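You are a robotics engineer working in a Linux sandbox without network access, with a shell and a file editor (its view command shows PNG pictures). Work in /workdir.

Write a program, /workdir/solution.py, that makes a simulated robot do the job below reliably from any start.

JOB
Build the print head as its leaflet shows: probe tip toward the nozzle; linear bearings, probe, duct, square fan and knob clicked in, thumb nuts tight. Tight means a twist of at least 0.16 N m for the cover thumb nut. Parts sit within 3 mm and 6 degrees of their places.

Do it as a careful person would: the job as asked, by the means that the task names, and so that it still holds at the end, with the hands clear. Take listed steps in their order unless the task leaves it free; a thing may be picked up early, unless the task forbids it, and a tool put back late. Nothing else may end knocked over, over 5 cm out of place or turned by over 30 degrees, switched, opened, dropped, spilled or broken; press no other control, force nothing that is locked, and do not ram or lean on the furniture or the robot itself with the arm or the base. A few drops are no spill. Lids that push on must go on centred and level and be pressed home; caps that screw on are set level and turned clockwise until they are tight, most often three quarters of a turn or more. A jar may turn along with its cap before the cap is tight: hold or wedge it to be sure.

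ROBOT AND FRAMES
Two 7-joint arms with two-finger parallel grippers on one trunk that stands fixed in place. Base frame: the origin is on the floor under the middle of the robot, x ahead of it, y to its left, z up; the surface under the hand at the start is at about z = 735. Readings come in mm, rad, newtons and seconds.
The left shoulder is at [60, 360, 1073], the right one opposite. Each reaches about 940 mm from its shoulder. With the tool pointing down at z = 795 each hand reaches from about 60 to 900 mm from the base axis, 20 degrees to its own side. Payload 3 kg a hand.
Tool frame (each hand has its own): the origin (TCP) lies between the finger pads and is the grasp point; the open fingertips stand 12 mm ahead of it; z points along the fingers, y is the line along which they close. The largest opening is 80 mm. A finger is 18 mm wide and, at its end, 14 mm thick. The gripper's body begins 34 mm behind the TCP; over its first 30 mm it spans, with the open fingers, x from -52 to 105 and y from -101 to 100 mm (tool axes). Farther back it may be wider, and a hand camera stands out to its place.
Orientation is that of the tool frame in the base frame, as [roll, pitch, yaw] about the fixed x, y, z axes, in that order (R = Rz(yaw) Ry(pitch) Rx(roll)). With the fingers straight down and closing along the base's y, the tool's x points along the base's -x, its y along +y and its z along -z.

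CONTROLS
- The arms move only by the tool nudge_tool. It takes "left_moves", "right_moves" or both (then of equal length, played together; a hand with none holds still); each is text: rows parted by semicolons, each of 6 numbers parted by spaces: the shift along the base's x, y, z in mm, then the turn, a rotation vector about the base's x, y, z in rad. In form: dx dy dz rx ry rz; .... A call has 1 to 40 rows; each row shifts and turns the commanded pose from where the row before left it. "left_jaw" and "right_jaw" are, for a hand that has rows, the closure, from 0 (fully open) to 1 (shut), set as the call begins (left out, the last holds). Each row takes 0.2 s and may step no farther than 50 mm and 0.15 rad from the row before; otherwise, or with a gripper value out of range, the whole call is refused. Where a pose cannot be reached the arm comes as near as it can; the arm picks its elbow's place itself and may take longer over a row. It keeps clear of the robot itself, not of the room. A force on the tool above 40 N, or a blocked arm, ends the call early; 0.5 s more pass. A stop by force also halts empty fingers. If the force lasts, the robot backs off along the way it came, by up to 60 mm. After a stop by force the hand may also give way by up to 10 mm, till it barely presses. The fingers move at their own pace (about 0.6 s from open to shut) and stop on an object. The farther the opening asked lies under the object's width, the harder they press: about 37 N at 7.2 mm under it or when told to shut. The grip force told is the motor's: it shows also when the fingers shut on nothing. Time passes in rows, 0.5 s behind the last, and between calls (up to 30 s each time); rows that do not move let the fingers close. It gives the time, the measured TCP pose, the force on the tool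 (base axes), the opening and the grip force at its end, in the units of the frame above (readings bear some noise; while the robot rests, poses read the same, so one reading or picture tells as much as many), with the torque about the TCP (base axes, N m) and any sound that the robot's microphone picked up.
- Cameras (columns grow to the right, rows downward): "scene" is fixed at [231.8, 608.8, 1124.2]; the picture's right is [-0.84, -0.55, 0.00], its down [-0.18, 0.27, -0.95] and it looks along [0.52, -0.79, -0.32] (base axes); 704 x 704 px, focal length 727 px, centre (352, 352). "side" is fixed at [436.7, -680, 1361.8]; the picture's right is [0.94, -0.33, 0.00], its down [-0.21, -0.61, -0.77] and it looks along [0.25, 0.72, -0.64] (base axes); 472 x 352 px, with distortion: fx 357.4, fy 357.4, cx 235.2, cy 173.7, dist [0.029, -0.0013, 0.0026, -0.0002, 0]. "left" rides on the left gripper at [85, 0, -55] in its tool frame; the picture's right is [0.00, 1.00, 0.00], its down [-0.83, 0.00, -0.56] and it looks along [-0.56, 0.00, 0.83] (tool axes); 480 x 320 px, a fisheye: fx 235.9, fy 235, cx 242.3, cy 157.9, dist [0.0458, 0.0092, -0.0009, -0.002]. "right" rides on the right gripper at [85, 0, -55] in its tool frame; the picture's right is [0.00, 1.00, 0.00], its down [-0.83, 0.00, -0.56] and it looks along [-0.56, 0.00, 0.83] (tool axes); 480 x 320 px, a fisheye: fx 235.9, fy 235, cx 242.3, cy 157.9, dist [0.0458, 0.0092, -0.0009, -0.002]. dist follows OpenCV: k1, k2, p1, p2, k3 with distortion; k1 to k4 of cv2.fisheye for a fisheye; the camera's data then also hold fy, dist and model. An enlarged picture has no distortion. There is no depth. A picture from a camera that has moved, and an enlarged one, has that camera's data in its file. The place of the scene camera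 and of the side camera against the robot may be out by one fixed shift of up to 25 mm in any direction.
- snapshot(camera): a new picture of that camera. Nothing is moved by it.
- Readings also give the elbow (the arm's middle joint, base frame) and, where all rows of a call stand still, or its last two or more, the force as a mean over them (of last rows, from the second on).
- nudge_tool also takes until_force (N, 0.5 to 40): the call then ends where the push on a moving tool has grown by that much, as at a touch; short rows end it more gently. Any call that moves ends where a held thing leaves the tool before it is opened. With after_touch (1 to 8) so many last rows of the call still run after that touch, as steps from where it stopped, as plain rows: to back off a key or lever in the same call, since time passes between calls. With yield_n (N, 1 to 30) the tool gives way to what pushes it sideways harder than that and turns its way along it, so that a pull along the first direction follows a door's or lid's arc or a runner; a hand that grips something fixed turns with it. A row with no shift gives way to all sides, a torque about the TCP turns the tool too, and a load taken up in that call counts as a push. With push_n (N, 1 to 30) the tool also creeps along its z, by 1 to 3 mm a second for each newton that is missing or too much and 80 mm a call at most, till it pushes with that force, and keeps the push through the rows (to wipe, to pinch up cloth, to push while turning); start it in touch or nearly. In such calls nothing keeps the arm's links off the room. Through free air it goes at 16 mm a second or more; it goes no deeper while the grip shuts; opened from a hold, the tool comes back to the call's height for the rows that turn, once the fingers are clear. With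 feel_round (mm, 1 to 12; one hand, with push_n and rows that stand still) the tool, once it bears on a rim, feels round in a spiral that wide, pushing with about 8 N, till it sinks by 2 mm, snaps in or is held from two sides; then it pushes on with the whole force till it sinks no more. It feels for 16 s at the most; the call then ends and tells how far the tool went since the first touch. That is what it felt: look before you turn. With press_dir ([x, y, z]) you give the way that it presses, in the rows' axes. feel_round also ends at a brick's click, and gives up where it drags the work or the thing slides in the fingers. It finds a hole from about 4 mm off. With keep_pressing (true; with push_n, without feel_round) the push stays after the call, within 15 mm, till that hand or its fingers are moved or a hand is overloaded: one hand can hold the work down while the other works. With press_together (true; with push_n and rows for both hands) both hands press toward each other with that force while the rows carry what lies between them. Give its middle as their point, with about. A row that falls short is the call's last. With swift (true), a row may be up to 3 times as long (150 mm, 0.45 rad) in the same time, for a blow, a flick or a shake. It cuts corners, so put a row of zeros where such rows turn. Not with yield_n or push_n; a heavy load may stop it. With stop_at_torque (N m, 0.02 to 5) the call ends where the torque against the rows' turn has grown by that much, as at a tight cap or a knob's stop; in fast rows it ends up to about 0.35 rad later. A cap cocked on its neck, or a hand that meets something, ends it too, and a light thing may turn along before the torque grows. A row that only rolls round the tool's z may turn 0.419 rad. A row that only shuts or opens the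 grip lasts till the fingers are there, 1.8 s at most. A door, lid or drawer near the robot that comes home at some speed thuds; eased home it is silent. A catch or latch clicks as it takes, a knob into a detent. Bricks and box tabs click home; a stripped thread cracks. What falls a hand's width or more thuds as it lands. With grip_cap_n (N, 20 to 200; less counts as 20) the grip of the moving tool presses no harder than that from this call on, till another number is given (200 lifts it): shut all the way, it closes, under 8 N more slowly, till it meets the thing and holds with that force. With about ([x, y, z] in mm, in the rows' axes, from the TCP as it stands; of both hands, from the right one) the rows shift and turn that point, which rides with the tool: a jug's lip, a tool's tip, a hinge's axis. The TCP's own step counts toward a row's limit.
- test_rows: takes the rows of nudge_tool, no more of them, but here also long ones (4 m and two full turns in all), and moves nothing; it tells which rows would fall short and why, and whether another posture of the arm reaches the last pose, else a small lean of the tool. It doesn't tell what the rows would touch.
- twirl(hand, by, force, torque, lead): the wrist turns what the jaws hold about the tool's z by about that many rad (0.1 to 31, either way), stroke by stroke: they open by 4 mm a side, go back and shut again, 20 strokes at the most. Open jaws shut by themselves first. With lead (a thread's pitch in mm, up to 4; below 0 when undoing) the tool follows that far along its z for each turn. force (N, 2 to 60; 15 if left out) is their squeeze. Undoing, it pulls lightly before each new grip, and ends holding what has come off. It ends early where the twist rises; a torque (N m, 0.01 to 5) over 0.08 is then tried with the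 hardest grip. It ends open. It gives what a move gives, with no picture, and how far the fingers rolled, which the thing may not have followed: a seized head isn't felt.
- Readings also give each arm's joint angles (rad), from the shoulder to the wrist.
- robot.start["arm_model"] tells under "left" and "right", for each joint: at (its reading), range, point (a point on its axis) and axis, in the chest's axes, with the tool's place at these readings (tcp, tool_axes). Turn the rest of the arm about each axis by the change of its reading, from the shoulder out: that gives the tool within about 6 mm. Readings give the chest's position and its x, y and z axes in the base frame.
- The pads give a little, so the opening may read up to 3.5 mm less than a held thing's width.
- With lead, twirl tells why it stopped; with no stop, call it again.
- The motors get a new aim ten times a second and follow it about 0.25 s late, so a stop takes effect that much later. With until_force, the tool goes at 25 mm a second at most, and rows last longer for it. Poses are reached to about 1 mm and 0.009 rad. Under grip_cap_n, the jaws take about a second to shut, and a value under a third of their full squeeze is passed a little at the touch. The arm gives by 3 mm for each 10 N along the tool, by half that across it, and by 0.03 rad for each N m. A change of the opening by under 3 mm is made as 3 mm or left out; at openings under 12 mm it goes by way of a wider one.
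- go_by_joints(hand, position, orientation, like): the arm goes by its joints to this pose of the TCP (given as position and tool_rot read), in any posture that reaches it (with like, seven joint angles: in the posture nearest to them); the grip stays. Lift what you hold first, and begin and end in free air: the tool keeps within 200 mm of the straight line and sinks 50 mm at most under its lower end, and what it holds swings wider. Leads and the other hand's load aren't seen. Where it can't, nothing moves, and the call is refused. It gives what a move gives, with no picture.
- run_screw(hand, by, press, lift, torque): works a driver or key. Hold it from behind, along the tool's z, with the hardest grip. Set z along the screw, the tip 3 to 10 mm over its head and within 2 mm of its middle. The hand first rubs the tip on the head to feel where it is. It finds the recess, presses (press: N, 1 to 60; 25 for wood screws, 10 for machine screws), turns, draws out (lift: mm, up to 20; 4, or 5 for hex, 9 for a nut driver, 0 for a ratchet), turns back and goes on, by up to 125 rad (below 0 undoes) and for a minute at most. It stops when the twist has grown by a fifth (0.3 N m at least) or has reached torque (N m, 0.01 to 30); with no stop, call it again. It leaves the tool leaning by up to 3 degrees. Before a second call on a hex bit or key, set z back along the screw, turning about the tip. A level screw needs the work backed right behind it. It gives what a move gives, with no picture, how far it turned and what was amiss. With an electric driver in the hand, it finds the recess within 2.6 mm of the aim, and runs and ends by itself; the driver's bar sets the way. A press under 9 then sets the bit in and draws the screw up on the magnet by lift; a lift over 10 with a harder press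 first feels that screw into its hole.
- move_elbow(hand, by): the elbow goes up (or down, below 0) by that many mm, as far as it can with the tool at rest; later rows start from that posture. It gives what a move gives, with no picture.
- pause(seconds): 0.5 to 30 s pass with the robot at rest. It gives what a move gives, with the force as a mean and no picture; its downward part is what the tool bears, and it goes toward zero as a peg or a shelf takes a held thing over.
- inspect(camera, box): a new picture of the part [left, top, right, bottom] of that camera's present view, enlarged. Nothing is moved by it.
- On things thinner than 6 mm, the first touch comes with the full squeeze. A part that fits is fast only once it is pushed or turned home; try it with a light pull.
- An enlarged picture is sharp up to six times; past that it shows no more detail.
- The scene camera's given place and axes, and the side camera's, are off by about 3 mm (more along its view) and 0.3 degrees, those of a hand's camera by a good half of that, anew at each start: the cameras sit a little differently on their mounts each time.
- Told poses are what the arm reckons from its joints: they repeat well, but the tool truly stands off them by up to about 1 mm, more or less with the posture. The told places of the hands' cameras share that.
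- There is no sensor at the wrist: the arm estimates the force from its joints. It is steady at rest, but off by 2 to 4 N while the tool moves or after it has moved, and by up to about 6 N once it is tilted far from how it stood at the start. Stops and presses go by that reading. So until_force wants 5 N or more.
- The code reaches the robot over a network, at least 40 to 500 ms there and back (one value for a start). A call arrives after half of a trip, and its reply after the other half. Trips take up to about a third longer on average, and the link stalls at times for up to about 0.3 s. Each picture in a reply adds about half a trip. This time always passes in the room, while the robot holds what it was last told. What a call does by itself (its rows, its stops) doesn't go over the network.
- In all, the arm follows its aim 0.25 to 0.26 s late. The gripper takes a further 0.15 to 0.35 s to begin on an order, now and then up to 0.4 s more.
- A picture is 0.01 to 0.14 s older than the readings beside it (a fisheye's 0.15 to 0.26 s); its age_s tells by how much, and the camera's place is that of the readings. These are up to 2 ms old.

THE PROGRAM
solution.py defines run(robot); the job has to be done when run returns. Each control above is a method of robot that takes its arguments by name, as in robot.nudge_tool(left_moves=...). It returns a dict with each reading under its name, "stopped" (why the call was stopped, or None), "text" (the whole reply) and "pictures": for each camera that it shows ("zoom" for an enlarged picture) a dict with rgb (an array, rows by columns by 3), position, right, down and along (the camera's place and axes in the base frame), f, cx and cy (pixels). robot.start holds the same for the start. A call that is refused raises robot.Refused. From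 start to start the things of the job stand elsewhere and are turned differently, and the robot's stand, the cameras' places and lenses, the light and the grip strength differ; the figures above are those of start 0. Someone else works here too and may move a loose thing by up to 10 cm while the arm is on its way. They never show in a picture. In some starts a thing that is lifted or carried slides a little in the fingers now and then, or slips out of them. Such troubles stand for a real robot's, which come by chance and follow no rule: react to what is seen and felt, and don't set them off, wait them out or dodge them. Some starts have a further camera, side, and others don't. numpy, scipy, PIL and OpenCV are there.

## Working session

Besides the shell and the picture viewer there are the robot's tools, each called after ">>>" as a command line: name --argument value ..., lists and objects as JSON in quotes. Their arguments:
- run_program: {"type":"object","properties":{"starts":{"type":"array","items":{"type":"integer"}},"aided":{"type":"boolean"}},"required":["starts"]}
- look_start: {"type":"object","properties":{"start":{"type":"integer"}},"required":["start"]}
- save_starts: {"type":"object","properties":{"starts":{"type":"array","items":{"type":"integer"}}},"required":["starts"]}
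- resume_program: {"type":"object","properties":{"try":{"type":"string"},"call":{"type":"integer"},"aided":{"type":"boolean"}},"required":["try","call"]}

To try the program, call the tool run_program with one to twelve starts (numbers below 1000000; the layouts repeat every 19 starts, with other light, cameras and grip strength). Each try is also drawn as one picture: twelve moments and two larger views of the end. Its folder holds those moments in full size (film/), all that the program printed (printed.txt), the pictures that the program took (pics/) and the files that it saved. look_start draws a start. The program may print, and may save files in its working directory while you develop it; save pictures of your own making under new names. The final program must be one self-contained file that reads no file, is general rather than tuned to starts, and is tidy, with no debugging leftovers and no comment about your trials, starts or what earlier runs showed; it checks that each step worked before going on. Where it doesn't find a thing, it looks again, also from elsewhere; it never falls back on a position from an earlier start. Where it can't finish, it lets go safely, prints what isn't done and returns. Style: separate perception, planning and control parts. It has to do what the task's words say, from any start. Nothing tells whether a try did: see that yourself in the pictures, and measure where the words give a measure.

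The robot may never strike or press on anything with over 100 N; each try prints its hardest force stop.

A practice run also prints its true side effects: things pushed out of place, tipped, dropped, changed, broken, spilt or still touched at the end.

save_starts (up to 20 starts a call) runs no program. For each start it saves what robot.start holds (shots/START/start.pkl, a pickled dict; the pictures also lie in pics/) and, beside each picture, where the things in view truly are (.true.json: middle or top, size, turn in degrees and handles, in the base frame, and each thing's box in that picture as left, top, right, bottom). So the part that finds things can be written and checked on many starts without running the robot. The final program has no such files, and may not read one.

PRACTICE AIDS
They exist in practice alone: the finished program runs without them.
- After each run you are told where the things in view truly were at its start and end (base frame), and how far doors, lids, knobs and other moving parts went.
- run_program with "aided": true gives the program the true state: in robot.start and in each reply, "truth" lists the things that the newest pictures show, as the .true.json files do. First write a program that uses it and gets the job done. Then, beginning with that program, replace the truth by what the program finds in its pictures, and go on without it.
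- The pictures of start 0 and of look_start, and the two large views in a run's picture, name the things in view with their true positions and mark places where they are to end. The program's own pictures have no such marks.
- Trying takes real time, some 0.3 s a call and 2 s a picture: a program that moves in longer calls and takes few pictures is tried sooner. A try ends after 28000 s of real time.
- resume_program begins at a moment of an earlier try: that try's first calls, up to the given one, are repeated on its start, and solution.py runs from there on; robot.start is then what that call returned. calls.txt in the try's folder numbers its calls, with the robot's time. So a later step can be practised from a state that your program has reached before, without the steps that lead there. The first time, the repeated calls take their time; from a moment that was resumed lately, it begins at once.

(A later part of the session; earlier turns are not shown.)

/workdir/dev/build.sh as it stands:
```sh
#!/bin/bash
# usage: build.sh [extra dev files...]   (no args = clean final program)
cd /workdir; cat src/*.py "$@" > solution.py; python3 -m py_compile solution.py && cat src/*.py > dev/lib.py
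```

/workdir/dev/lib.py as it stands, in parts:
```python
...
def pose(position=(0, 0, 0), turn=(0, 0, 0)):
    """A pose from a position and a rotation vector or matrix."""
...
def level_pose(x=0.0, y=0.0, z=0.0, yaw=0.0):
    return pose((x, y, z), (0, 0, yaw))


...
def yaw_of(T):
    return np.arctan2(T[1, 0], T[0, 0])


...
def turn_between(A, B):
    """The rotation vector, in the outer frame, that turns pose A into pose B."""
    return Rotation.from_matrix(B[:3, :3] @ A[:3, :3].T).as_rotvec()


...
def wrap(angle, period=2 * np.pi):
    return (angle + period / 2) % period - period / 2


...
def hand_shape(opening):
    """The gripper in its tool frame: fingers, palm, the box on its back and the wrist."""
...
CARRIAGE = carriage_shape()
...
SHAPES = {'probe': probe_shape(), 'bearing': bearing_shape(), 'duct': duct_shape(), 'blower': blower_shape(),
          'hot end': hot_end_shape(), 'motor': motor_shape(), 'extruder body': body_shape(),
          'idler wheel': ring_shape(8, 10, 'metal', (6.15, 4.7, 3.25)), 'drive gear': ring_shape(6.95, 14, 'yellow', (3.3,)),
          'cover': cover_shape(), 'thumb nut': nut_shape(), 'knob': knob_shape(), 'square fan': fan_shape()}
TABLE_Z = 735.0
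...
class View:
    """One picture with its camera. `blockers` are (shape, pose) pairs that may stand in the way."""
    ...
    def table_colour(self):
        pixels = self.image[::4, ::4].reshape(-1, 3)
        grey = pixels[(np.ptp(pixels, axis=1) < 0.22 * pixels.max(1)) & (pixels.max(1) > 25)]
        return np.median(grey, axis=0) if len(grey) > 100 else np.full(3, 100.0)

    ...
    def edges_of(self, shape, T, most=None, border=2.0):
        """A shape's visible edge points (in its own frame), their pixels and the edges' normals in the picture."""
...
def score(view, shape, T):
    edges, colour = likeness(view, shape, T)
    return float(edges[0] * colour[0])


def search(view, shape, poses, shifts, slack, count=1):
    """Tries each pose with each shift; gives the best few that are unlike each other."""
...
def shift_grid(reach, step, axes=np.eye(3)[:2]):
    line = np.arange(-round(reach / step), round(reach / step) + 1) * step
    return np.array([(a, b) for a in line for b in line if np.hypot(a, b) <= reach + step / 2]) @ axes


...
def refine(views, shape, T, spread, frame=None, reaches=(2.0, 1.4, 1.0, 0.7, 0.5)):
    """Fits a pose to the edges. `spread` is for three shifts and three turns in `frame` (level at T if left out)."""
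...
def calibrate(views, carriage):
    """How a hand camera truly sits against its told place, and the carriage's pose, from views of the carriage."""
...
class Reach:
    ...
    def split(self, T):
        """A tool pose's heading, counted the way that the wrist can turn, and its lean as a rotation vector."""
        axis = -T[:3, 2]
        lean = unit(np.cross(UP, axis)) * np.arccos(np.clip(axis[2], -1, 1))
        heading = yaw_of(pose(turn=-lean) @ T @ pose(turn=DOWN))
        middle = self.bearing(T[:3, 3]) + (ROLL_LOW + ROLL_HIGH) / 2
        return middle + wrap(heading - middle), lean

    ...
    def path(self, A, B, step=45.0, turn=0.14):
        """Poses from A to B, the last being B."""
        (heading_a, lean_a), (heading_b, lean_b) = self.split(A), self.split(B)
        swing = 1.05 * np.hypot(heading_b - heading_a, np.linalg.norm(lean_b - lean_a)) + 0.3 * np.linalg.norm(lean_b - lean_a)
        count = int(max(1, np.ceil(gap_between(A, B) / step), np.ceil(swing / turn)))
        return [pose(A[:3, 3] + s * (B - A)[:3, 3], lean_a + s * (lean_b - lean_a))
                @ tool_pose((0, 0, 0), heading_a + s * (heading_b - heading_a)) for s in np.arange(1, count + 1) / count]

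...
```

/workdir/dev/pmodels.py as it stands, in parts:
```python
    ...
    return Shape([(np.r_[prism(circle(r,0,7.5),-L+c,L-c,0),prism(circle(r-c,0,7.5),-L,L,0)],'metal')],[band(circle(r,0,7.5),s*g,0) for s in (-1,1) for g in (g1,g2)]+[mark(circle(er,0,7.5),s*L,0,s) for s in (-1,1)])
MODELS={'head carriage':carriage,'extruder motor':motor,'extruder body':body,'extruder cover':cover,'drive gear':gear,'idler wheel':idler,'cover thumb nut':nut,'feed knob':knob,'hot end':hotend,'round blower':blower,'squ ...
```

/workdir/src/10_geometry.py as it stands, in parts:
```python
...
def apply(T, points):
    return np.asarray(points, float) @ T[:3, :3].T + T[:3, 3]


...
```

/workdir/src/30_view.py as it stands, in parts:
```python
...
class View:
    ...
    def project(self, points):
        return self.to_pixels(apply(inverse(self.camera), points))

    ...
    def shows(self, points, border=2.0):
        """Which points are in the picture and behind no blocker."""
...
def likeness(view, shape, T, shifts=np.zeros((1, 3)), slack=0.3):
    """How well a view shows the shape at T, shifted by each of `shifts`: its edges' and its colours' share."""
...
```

View /workdir/start0/pics/000_scene.png

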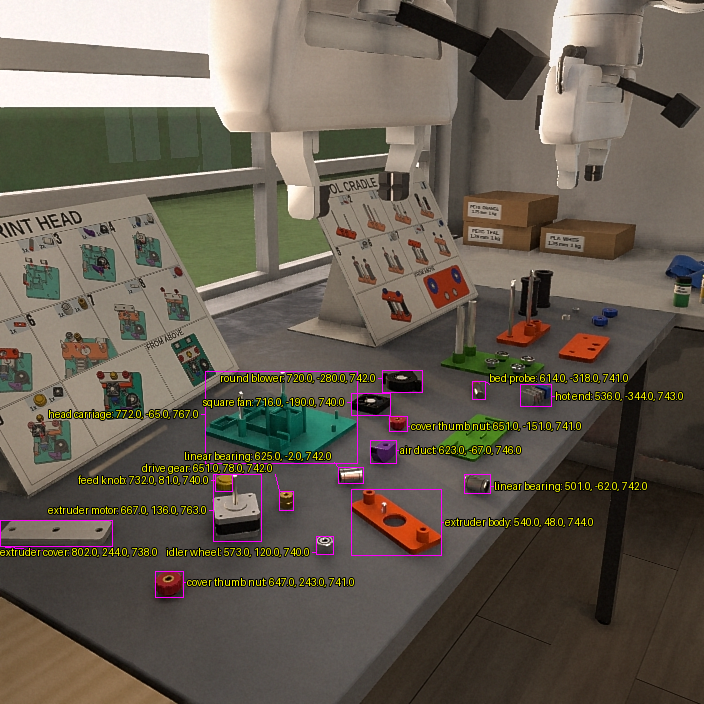

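View /workdir/pics/leaf.png

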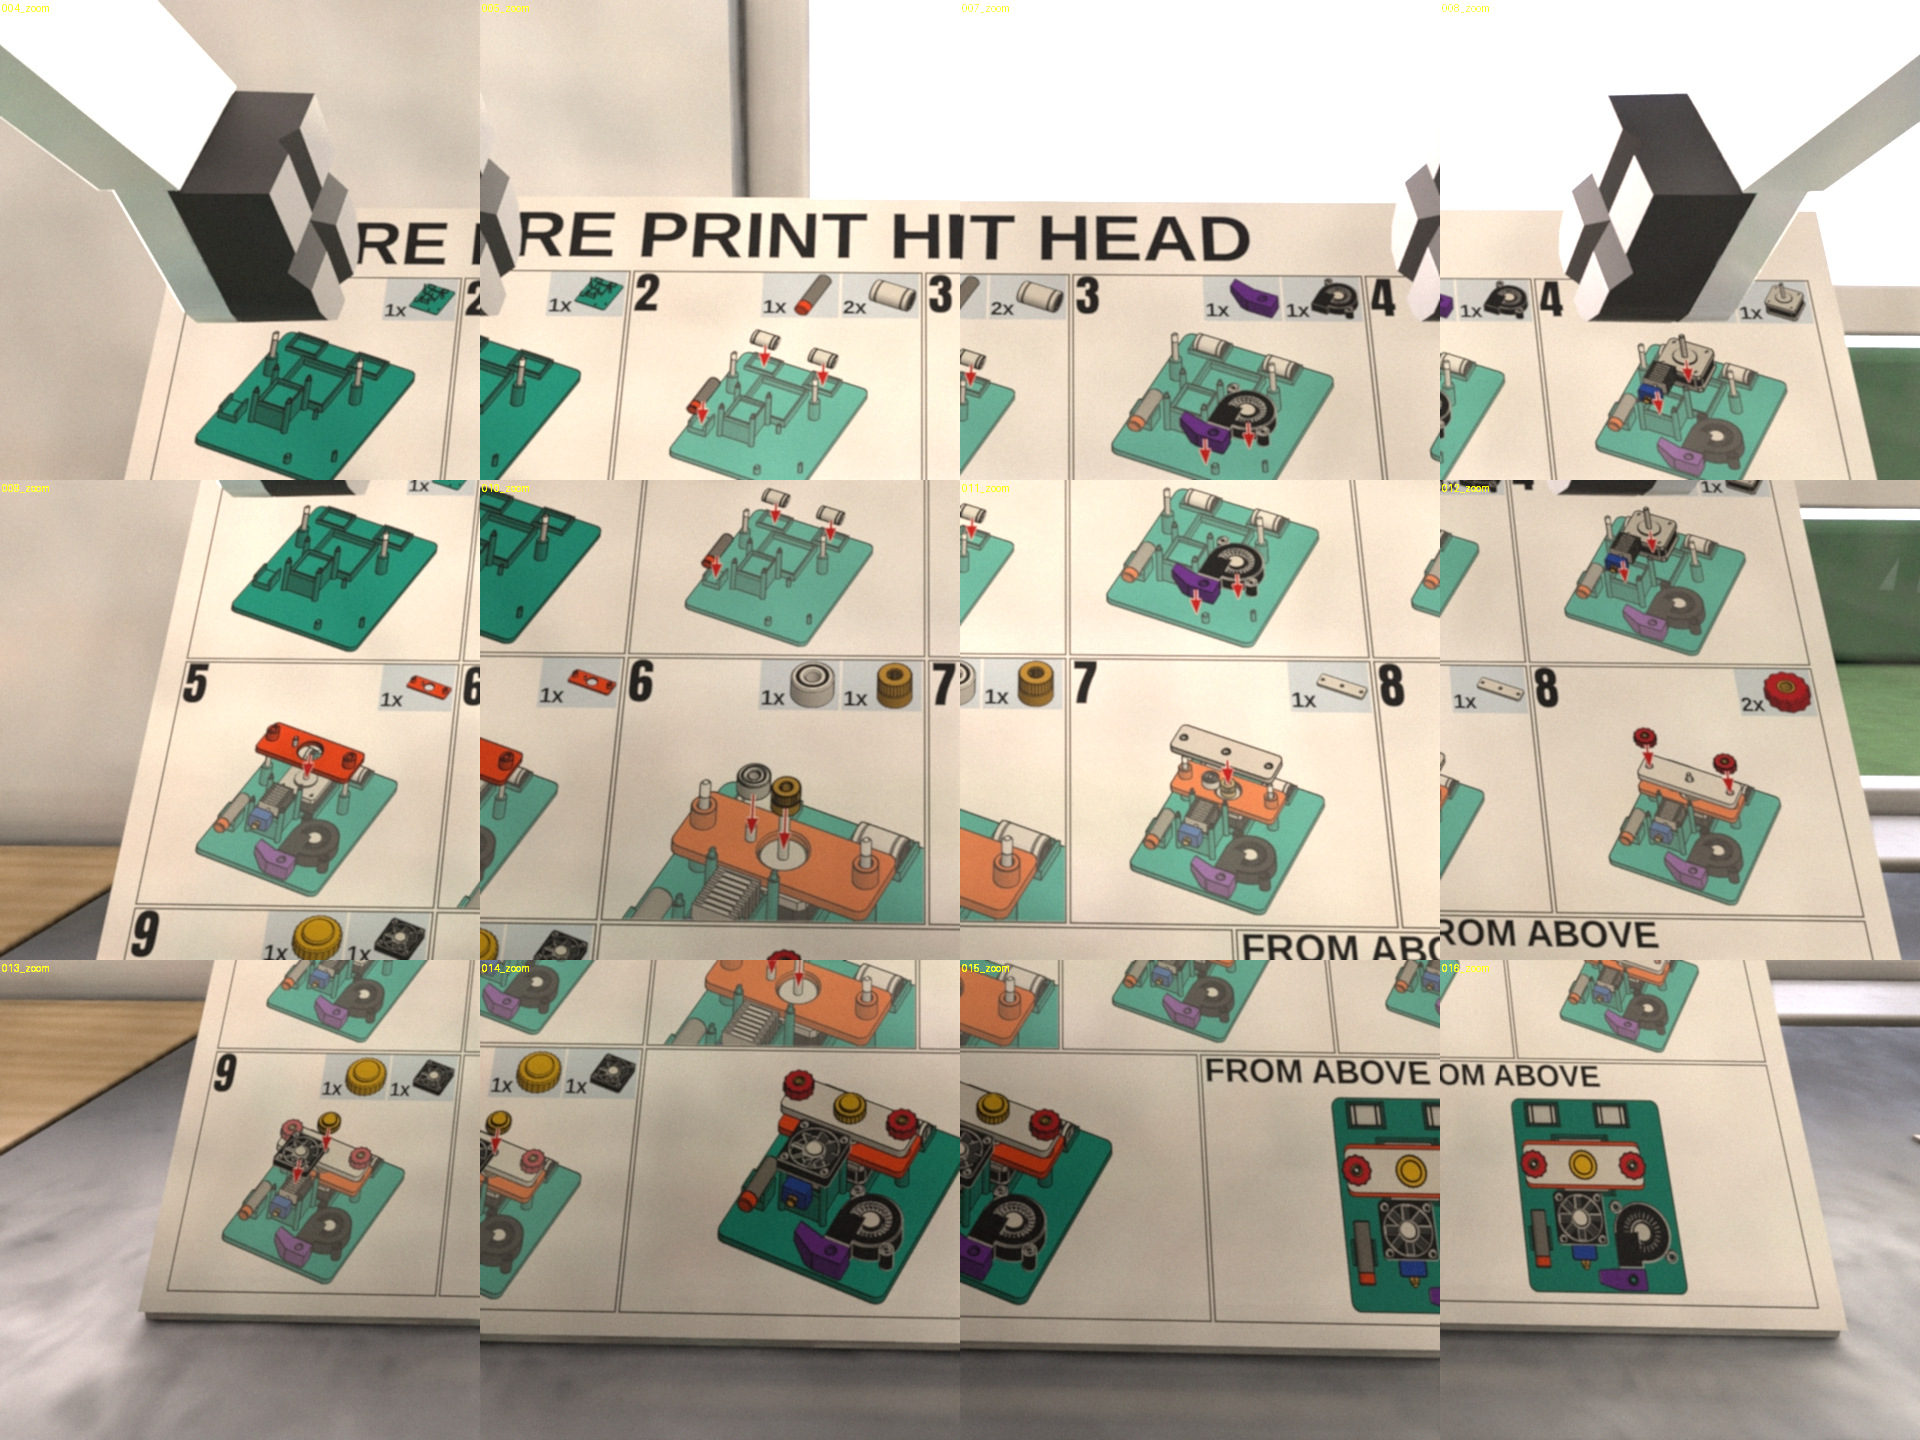

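```bash
cd /workdir; cat > dev/common.py <<'EOF'
import os; os.environ['OMP_NUM_THREADS']='1'; os.environ['OPENBLAS_NUM_THREADS']='1'
import sys,glob,pickle,time
sys.path.insert(0,'/workdir/dev')
from lib import *
cv2.setNumThreads(1)
np.set_printoptions(precision=2,suppress=True,linewidth=200)
def surveys():
    fs=glob.glob('/workdir/runs/00[789]_start*/survey.pkl')
    return dict(sorted((int(f.split('start')[1].split('/')[0])%19,f) for f in fs))
def load(n): return pickle.load(open(surveys()[n],'rb'))
NAMES={'bed probe':'probe','linear bearing':'bearing','air duct':'duct','round blower':'blower','extruder motor':'motor','extruder cover':'cover','cover thumb nut':'thumb nut','feed knob':'knob'}
def true_pose(e):
    n=NAMES.get(e['name'],e['name']); sh=CARRIAGE if n=='head carriage' else SHAPES[n]
    T=level_pose(*e['centre'],np.radians(e['yaw']))@pose(-sh.middle)
    return n,T
def draw(view,items,scale=1,img=None,gain=None):
    im=np.clip(view.image*(gain or min(3,120/view.table_colour.mean())),0,255).astype(np.uint8) if img is None else img
    im=cv2.resize(im,None,fx=scale,fy=scale,interpolation=cv2.INTER_CUBIC)
    for sh,T,*c in items:
        _,px,_=view.edges_of(sh,T)
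        for p in ((px+0.5)*scale-0.5).round().astype(int): im[p[1],p[0]]=c[0] if c else (255,0,255)
    return im
def grid(ims,cols,out):
    h=max(i.shape[0] for i in ims); w=max(i.shape[1] for i in ims); rows=-(-len(ims)//cols)
    G=np.zeros((rows*h,cols*w,3),np.uint8)
    for k,i in enumerate(ims): G[k//cols*h:k//cols*h+i.shape[0],k%cols*w:k%cols*w+i.shape[1]]=i
    cv2.imwrite(out,G[...,::-1])
def label(im,t,y=14):
    im=np.ascontiguousarray(im); cv2.putText(im,t,(3,y),0,0.45,(0,0,0),3); cv2.putText(im,t,(3,y),0,0.45,(255,255,0),1); return im
EOF
dev/build.sh dev/x_survey.py
cat > dev/t1.py <<'EOF'
from common import *
for n in map(int,sys.argv[1:]):
    D=load(n); _,C=true_pose(D['truth'][0])
    for s in ('left','right'):
        t=time.process_time()
        vs=[View(q['pic'],blockers=[(hand_shape(80),q['tool'])]) for q in D['cal'][s]]
        G=C.copy(); G[:2,3]+=(6,-5); G[2,3]=735
        poses=[G@level_pose(yaw=a) for a in np.arange(0.03,2*np.pi,0.07)]
        c=search(vs[0],CARRIAGE,poses,shift_grid(20,2.5),2.0,3)
        t1=time.process_time()-t
        c=[refine([vs[0]],CARRIAGE,T,[5,5,5,1e-3,1e-3,.1],reaches=(5,3,2,1.2)) for T in c]
        sc=[score(vs[0],CARRIAGE,T) for T in c]
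        T=c[int(np.argmax(sc))]; T[2,3]=735
        E,T=calibrate(vs,T)
        v2=[View(q['pic'],E,blockers=[(hand_shape(80),q['tool'])]) for q in D['cal'][s]]
        print(n,s,np.array(sc),'err',E[:3,3],np.degrees(turn_between(np.eye(4),E)),'car',T[:3,3]-[C[0,3],C[1,3],735],round(np.degrees(wrap(yaw_of(T)-yaw_of(C))),2),np.array([score(v,CARRIAGE,T) for v in v2]),'t %.1f %.1f'%(t1,time.process_time()-t))
EOF
cd dev; python3 t1.py 0 1 2 3 4
```

```text
0 left [0.7  0.16 0.14] err [ 1.73 -0.13 -1.48] [-0.01 -0.47  0.27] car [-0.42  0.37  1.05] 0.24 [0.66 0.69 0.61 0.73] t 0.6 1.4
0 right [0.62 0.15 0.15] err [0.63 0.36 2.48] [-0.03 -0.11 -0.02] car [-0.25 -1.52  1.14] 0.18 [0.63 0.62 0.53 0.61] t 0.6 1.3
1 left [0.74 0.24 0.18] err [-1.4  -1.21  1.77] [-0.03  0.11 -0.25] car [ 0.02 -1.55 -1.22] 0.48 [0.71 0.7  0.69 0.69] t 0.6 1.3
1 right [0.71 0.19 0.2 ] err [-1.02  2.1  -2.11] [-0.18 -0.04  0.09] car [ 1.3  -1.89  1.28] 0.19 [0.67 0.63 0.67 0.64] t 0.6 1.3
2 left [0.69 0.16 0.07] err [ 0.65 -0.17  2.12] [ 0.02 -0.11  0.15] car [ 0.1  -2.16 -1.49] 0.01 [0.59 0.55 0.65 0.65] t 0.6 1.3
2 right [0.73 0.22 0.2 ] err [ 0.66 -0.21  2.91] [-0.02  0.14 -0.25] car [ 1.12 -1.36  0.83] 0.39 [0.72 0.65 0.66 0.7 ] t 0.6 1.3
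3 left [0.71 0.27 0.21] err [-0.2   1.16  2.93] [-0.01  0.12 -0.45] car [-0.03 -0.86  0.07] 0.53 [0.64 0.66 0.58 0.66] t 0.6 1.3
3 right [0.73 0.46 0.25] err [-0.13 -0.85 -1.78] [-0.17 -0.04  0.36] car [ 0.61 -1.35  1.08] -0.27 [0.7  0.68 0.67 0.71] t 0.6 1.2
4 left [0.71 0.24 0.21] err [-0.64 -0.83  0.74] [-0.06 -0.15 -0.02] car [-0.34 -1.   -0.31] -0.32 [0.72 0.63 0.64 0.7 ] t 0.5 1.2
4 right [0.74 0.53 0.21] err [-0.09  0.18  2.49] [-0.11 -0.11 -0.11] car [0.02 0.29 0.85] -0.04 [0.64 0.64 0.69 0.63] t 0.6 1.3
```

```bash
cd /workdir/dev; cat > t2.py <<'EOF'
from common import *
D=load(int(sys.argv[1])); ims=[]
for q in D['tiles']:
    v=View(q['pic']); ims.append(draw(v,[]))
grid(ims,4,'../pics/o1.png')
EOF
python3 t2.py 2; python3 t1.py 5 6 7 8 9 10 11 12 13 14 15 16 17 18 | cut -c1-150
```

```text
5 left [0.7  0.41 0.21] err [ 0.31 -1.59 -0.2 ] [-0.15 -0.22  0.07] car [ 0.21  0.14 -1.34] 0.35 [0.68 0.7  0.63 0.68] t 0.6 1.4
5 right [0.68 0.49 0.16] err [ 0.15 -0.08  1.38] [-0.01 -0.11 -0.16] car [ 0.78  0.66 -0.86] 0.29 [0.7  0.69 0.65 0.67] t 0.6 1.3
6 left [0.72 0.2  0.09] err [ 0.04  1.56 -2.36] [-0.12  0.   -0.05] car [-0.58  1.06 -0.48] 0.0 [0.72 0.75 0.67 0.7 ] t 0.6 1.3
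6 right [0.73 0.21 0.18] err [ 1.74 -0.16 -1.3 ] [0.1  0.01 0.12] car [-0.85  0.28 -0.4 ] -0.21 [0.7  0.69 0.7  0.7 ] t 0.6 1.3
7 left [0.69 0.16 0.19] err [-0.26  1.9   1.86] [ 0.07 -0.06  0.05] car [-0.18 -0.19  0.57] 0.0 [0.7  0.64 0.65 0.66] t 0.5 1.2
7 right [0.71 0.2  0.2 ] err [ 0.11 -1.81  1.65] [ 0.09 -0.19  0.22] car [0.31 0.24 0.5 ] -0.15 [0.68 0.66 0.67 0.63] t 0.5 1.2
8 left [0.72 0.2  0.24] err [-1.51 -0.81  0.67] [ 0.12  0.03 -0.12] car [ 0.11  0.31 -0.34] 0.22 [0.71 0.66 0.68 0.63] t 0.6 1.3
8 right [0.71 0.17 0.11] err [-0.35 -0.18  2.34] [ 0.17 -0.14  0.01] car [-0.3   0.2   0.78] -0.17 [0.7  0.69 0.67 0.7 ] t 0.6 1.3
9 left [0.76 0.26 0.28] err [ 1.75  1.47 -2.26] [-0.12 -0.09 -0.12] car [ 1.2   0.3  -0.87] -0.09 [0.74 0.64 0.68 0.73] t 0.5 1.3
9 right [0.75 0.26 0.2 ] err [0.78 1.72 3.  ] [-0.13 -0.03  0.2 ] car [1.15 1.05 0.24] -0.16 [0.77 0.68 0.67 0.67] t 0.6 1.3
10 left [0.71 0.48 0.28] err [ 0.08 -0.23  2.73] [-0.17 -0.11  0.4 ] car [ 0.38 -0.23 -1.02] -0.35 [0.7  0.7  0.71 0.7 ] t 0.6 1.3
10 right [0.71 0.28 0.2 ] err [0.91 0.33 0.06] [ 0.05  0.09 -0.2 ] car [ 0.65 -1.34  0.85] 0.27 [0.72 0.71 0.7  0.69] t 0.6 1.3
11 left [0.74 0.28 0.21] err [ 0.76 -0.8   4.24] [ 0.01 -0.13  0.38] car [1.85 0.77 0.07] -0.68 [0.73 0.64 0.7  0.68] t 0.6 1.3
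11 right [0.69 0.22 0.15] err [ 0.51 -2.07  3.1 ] [-0.06 -0.23  0.01] car [ 0.72  1.23 -2.53] -0.25 [0.64 0.66 0.65 0.72] t 0.5 1.2
12 left [0.75 0.24 0.28] err [-0.59  2.28 -0.9 ] [0.02 0.16 0.  ] car [-0.01 -0.15 -0.64] -0.21 [0.74 0.62 0.68 0.71] t 0.5 1.2
12 right [0.68 0.15 0.09] err [-0.14  1.31 -0.  ] [ 0.   -0.23  0.06] car [-0.67  0.14  2.03] -0.36 [0.63 0.66 0.66 0.64] t 0.5 1.2
13 left [0.7  0.21 0.17] err [-0.74 -1.85 -0.47] [ 0.04  0.45 -0.62] car [0.44 0.82 0.17] 0.58 [0.65 0.71 0.71 0.71] t 0.5 1.2
13 right [0.63 0.25 0.2 ] err [-0.64 -0.71 -1.96] [ 0.2  -0.12  0.18] car [1.3  0.89 1.29] -0.19 [0.61 0.61 0.59 0.65] t 0.5 1.2
14 left [0.68 0.2  0.21] err [-1.36 -0.53  0.08] [ 0.16 -0.13  0.11] car [0.73 0.69 0.42] -0.45 [0.67 0.72 0.7  0.7 ] t 0.5 1.2
14 right [0.69 0.18 0.22] err [ 0.82 -2.29 -0.12] [ 0.02 -0.18  0.43] car [0.41 1.11 0.83] -0.46 [0.64 0.65 0.68 0.67] t 0.5 1.2
15 left [0.71 0.57 0.23] err [-0.48  0.24  0.95] [-0.12 -0.05  0.11] car [-0.21 -0.1   0.61] -0.11 [0.73 0.66 0.67 0.66] t 0.5 1.2
15 right [0.72 0.33 0.22] err [-0.69  0.4   5.14] [-0.04 -0.02  0.12] car [-0.89 -0.86  0.15] -0.17 [0.72 0.68 0.66 0.67] t 0.5 1.2
16 left [0.73 0.23 0.23] err [-0.8  -0.5   1.65] [-0.03  0.07 -0.03] car [-0.9   1.5  -0.82] -0.05 [0.72 0.67 0.66 0.71] t 0.6 1.3
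16 right [0.74 0.26 0.18] err [ 0.58 -0.26  0.69] [-0.04 -0.04  0.1 ] car [-1.23  0.28  0.82] -0.54 [0.75 0.68 0.64 0.7 ] t 0.6 1.2
17 left [0.72 0.16 0.17] err [ 0.4  -1.95  0.19] [-0.04  0.03 -0.12] car [-1.08 -1.02 -0.7 ] 0.6 [0.71 0.71 0.63 0.68] t 0.6 1.2
17 right [0.7  0.2  0.21] err [-0.02 -0.77  0.12] [-0.02 -0.25  0.2 ] car [-0.72 -1.01  0.97] -0.03 [0.7  0.65 0.66 0.66] t 0.6 1.3
18 left [0.7  0.18 0.18] err [-1.26  0.96  1.23] [-0.08 -0.09 -0.05] car [-0.37  0.05 -1.21] 0.37 [0.7  0.67 0.63 0.65] t 0.6 1.2
18 right [0.72 0.18 0.09] err [ 1.33 -0.74  1.18] [-0.16  0.03 -0.01] car [-0.6  -0.97  0.4 ] 0.31 [0.71 0.69 0.69 0.67] t 0.5 1.2
```

View /workdir/pics/o1.png

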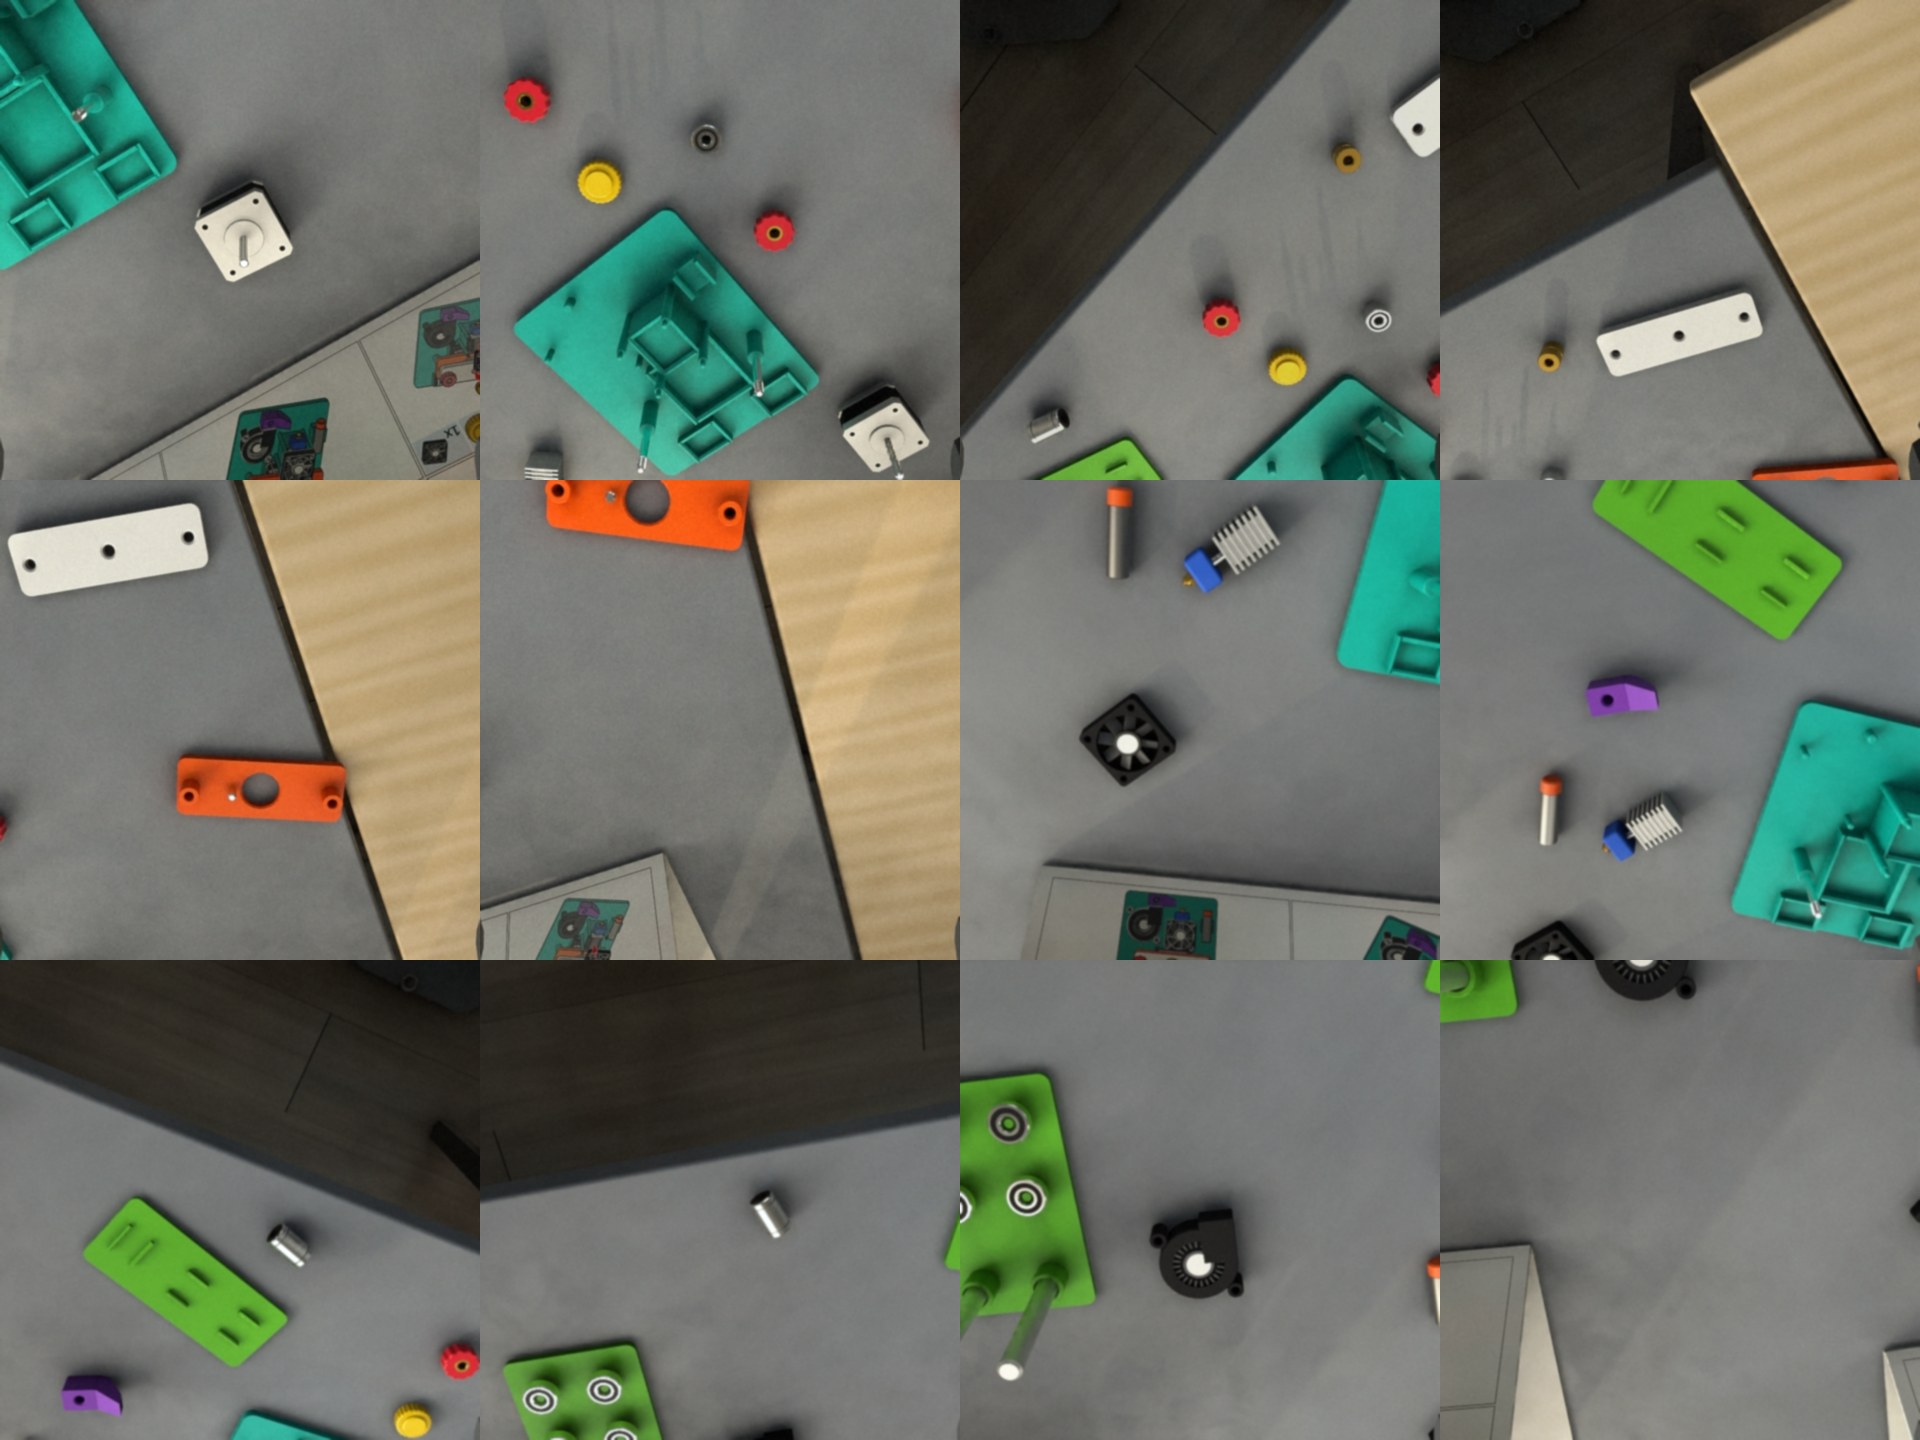

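```bash
cd /workdir/dev
cat > t3.py <<'EOF'
from common import *
import collections
S=collections.defaultdict(list); miss=[]
for n in range(19):
    D=load(n); vs=[View(q['pic'],blockers=[(hand_shape(80),q['tool'])]) for q in D['tiles']]
    print(n,[int(v.table_colour.mean()) for v in vs],[int(View(q['pic']).table_colour.mean()) for s in D['cal'] for q in D['cal'][s]],'noise %.2f'%vs[0].noise, vs[0].table_colour/vs[0].table_colour.mean())
    for e in D['truth'][1:]:
        k,T=true_pose(e); sh=SHAPES[k]; best=0
        for v in vs:
            f=v.shows(apply(T,sh.corners)).mean(); best=max(best,f)
            if f>0.95:
                T1=search(v,sh,[T],shift_grid(7,0.7),0.7)[0]; T1=refine([v],sh,T1,[2,2,.01,1e-4,1e-4,.05]); e_,c_=likeness(v,sh,T1); S[k].append((e_[0],c_[0]))
        if best<0.95: miss.append((n,k,round(best,2)))
for k,a in S.items(): a=np.array(a); print(k,len(a),np.percentile(a[:,0],[0,10,50,100]),np.percentile(a[:,1],[0,10,50,100]))
print(miss)
EOF
python3 t3.py
```

```text
0 [77, 89, 90, 84, 85, 72, 93, 83, 80, 79, 74, 80] [91, 79, 82, 83, 65, 75, 65, 77] noise 0.60 [1.02 1.   0.98]
1 [109, 133, 131, 129, 125, 118, 106, 119, 101, 110, 117, 114] [122, 109, 119, 112, 116, 116, 119, 110] noise 0.66 [1.06 1.   0.94]
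2 [113, 125, 138, 120, 121, 109, 113, 122, 112, 114, 122, 115] [124, 117, 119, 117, 117, 113, 107, 104] noise 1.34 [1.01 1.02 0.98]
3 [144, 151, 155, 154, 156, 143, 140, 137, 139, 139, 136, 147] [164, 156, 155, 142, 128, 134, 148, 150] noise 1.13 [1.02 1.01 0.97]
4 [71, 96, 104, 93, 91, 66, 97, 103, 114, 108, 93, 104] [87, 77, 81, 94, 103, 106, 101, 96] noise 1.35 [1.03 1.01 0.96]
5 [102, 117, 109, 122, 114, 114, 113, 105, 119, 112, 104, 118] [102, 107, 101, 100, 114, 115, 120, 106] noise 1.03 [1.07 1.   0.92]
6 [94, 121, 130, 129, 104, 81, 135, 145, 130, 130, 122, 109] [118, 102, 118, 114, 124, 126, 107, 122] noise 0.74 [1.08 1.01 0.91]
7 [76, 91, 95, 93, 81, 83, 76, 90, 98, 94, 80, 74] [88, 74, 80, 89, 93, 80, 82, 84] noise 1.12 [1.05 1.   0.96]
8 [98, 124, 126, 128, 125, 99, 120, 152, 148, 134, 141, 146] [130, 120, 117, 114, 115, 121, 121, 137] noise 1.24 [0.97 1.03 1.  ]
9 [88, 107, 107, 102, 110, 93, 94, 103, 112, 118, 108, 94] [93, 105, 99, 105, 93, 105, 104, 103] noise 0.74 [1.06 1.   0.94]
10 [135, 157, 155, 145, 164, 149, 134, 134, 139, 131, 127, 125] [139, 134, 134, 147, 133, 128, 141, 141] noise 0.80 [1.04 1.01 0.95]
11 [121, 141, 152, 147, 136, 130, 145, 144, 132, 131, 120, 128] [132, 123, 148, 136, 138, 133, 140, 124] noise 0.62 [1.02 1.02 0.96]
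12 [58, 70, 86, 82, 75, 53, 83, 86, 98, 89, 96, 89] [66, 64, 77, 93, 70, 73, 67, 70] noise 0.55 [1.02 1.02 0.96]
13 [67, 82, 112, 89, 70, 55, 96, 95, 107, 102, 95, 84] [99, 98, 91, 86, 75, 78, 92, 80] noise 0.91 [1.01 0.98 1.02]
14 [101, 100, 101, 119, 110, 113, 117, 104, 116, 115, 107, 112] [118, 104, 104, 99, 113, 117, 109, 97] noise 0.76 [0.96 1.03 1.01]
15 [81, 71, 81, 83, 73, 60, 94, 90, 95, 89, 80, 87] [81, 68, 75, 83, 88, 78, 79, 91] noise 0.70 [1.02 1.   0.97]
16 [67, 84, 79, 80, 73, 63, 81, 79, 91, 79, 90, 86] [78, 68, 74, 91, 78, 75, 69, 74] noise 0.80 [0.98 1.02 1.  ]
17 [77, 98, 107, 103, 93, 71, 115, 125, 119, 142, 126, 119] [88, 87, 100, 101, 105, 97, 93, 100] noise 1.10 [0.97 1.   1.03]
18 [48, 65, 68, 58, 56, 43, 87, 78, 91, 88, 85, 84] [62, 56, 61, 64, 64, 60, 67, 66] noise 0.94 [1.08 1.   0.93]
motor 26 [0.56 0.63 0.68 0.8 ] [0.73 0.97 1.   1.  ]
extruder body 18 [0.8  0.82 0.84 0.87] [0.87 0.88 0.91 0.97]
drive gear 39 [0.67 0.78 0.82 0.88] [0.91 0.92 0.95 0.99]
idler wheel 42 [0.6  0.64 0.76 0.89] [1. 1. 1. 1.]
cover 26 [0.88 0.92 0.95 0.98] [0.83 0.84 0.95 0.99]
hot end 30 [0.31 0.42 0.51 0.62] [0.85 0.88 0.96 1.  ]
blower 31 [0.51 0.55 0.6  0.66] [0.85 0.86 0.89 0.95]
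thumb nut 78 [0.76 0.8  0.83 0.87] [0.77 0.81 0.83 0.91]
knob 37 [0.73 0.77 0.8  0.87] [0.98 0.98 1.   1.  ]
square fan 30 [0.66 0.74 0.83 0.86] [0.75 0.82 0.85 0.92]
duct 33 [0.63 0.69 0.75 0.86] [0.92 0.97 0.99 1.  ]
probe 29 [0.34 0.53 0.6  0.68] [0.63 0.82 0.95 1.  ]
bearing 70 [0.17 0.24 0.38 0.55] [1. 1. 1. 1.]
[(5, 'extruder body', np.float64(0.92)), (9, 'extruder body', np.float64(0.88)), (10, 'extruder body', np.float64(0.82)), (10, 'cover', np.float64(0.79)), (14, 'extruder body', np.float64(0.94))]
```

```bash
cd /workdir/dev; cat > t4.py <<'EOF'
from common import *
ims=[]
for n in range(0,19,2):
    D=load(n); vs=[View(q['pic'],blockers=[(hand_shape(80),q['tool'])]) for q in D['tiles']]
    for e in D['truth'][1:]:
        k,T=true_pose(e); sh=SHAPES[k]
        if k!=sys.argv[1]: continue
        for v in vs:
            if v.shows(apply(T,sh.corners),15).all():
                T1=search(v,sh,[T],shift_grid(7,0.7),0.7)[0]; T1=refine([v],sh,T1,[2,2,.01,1e-4,1e-4,.05]); s=score(v,sh,T1)
                c=(v.project(apply(T,sh.middle))*2.5).astype(int)
                im=draw(v,[(sh,T1)] if len(ims)%2 else [],2.5); im=cv2.getRectSubPix(im,(170,170),tuple(map(float,c)))
                ims.append(label(im,'%d %.2f'%(n,s)))
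grid(ims[:36],9,'../pics/o1.png')
EOF
python3 t4.py bearing
```

```text
(no output)
```

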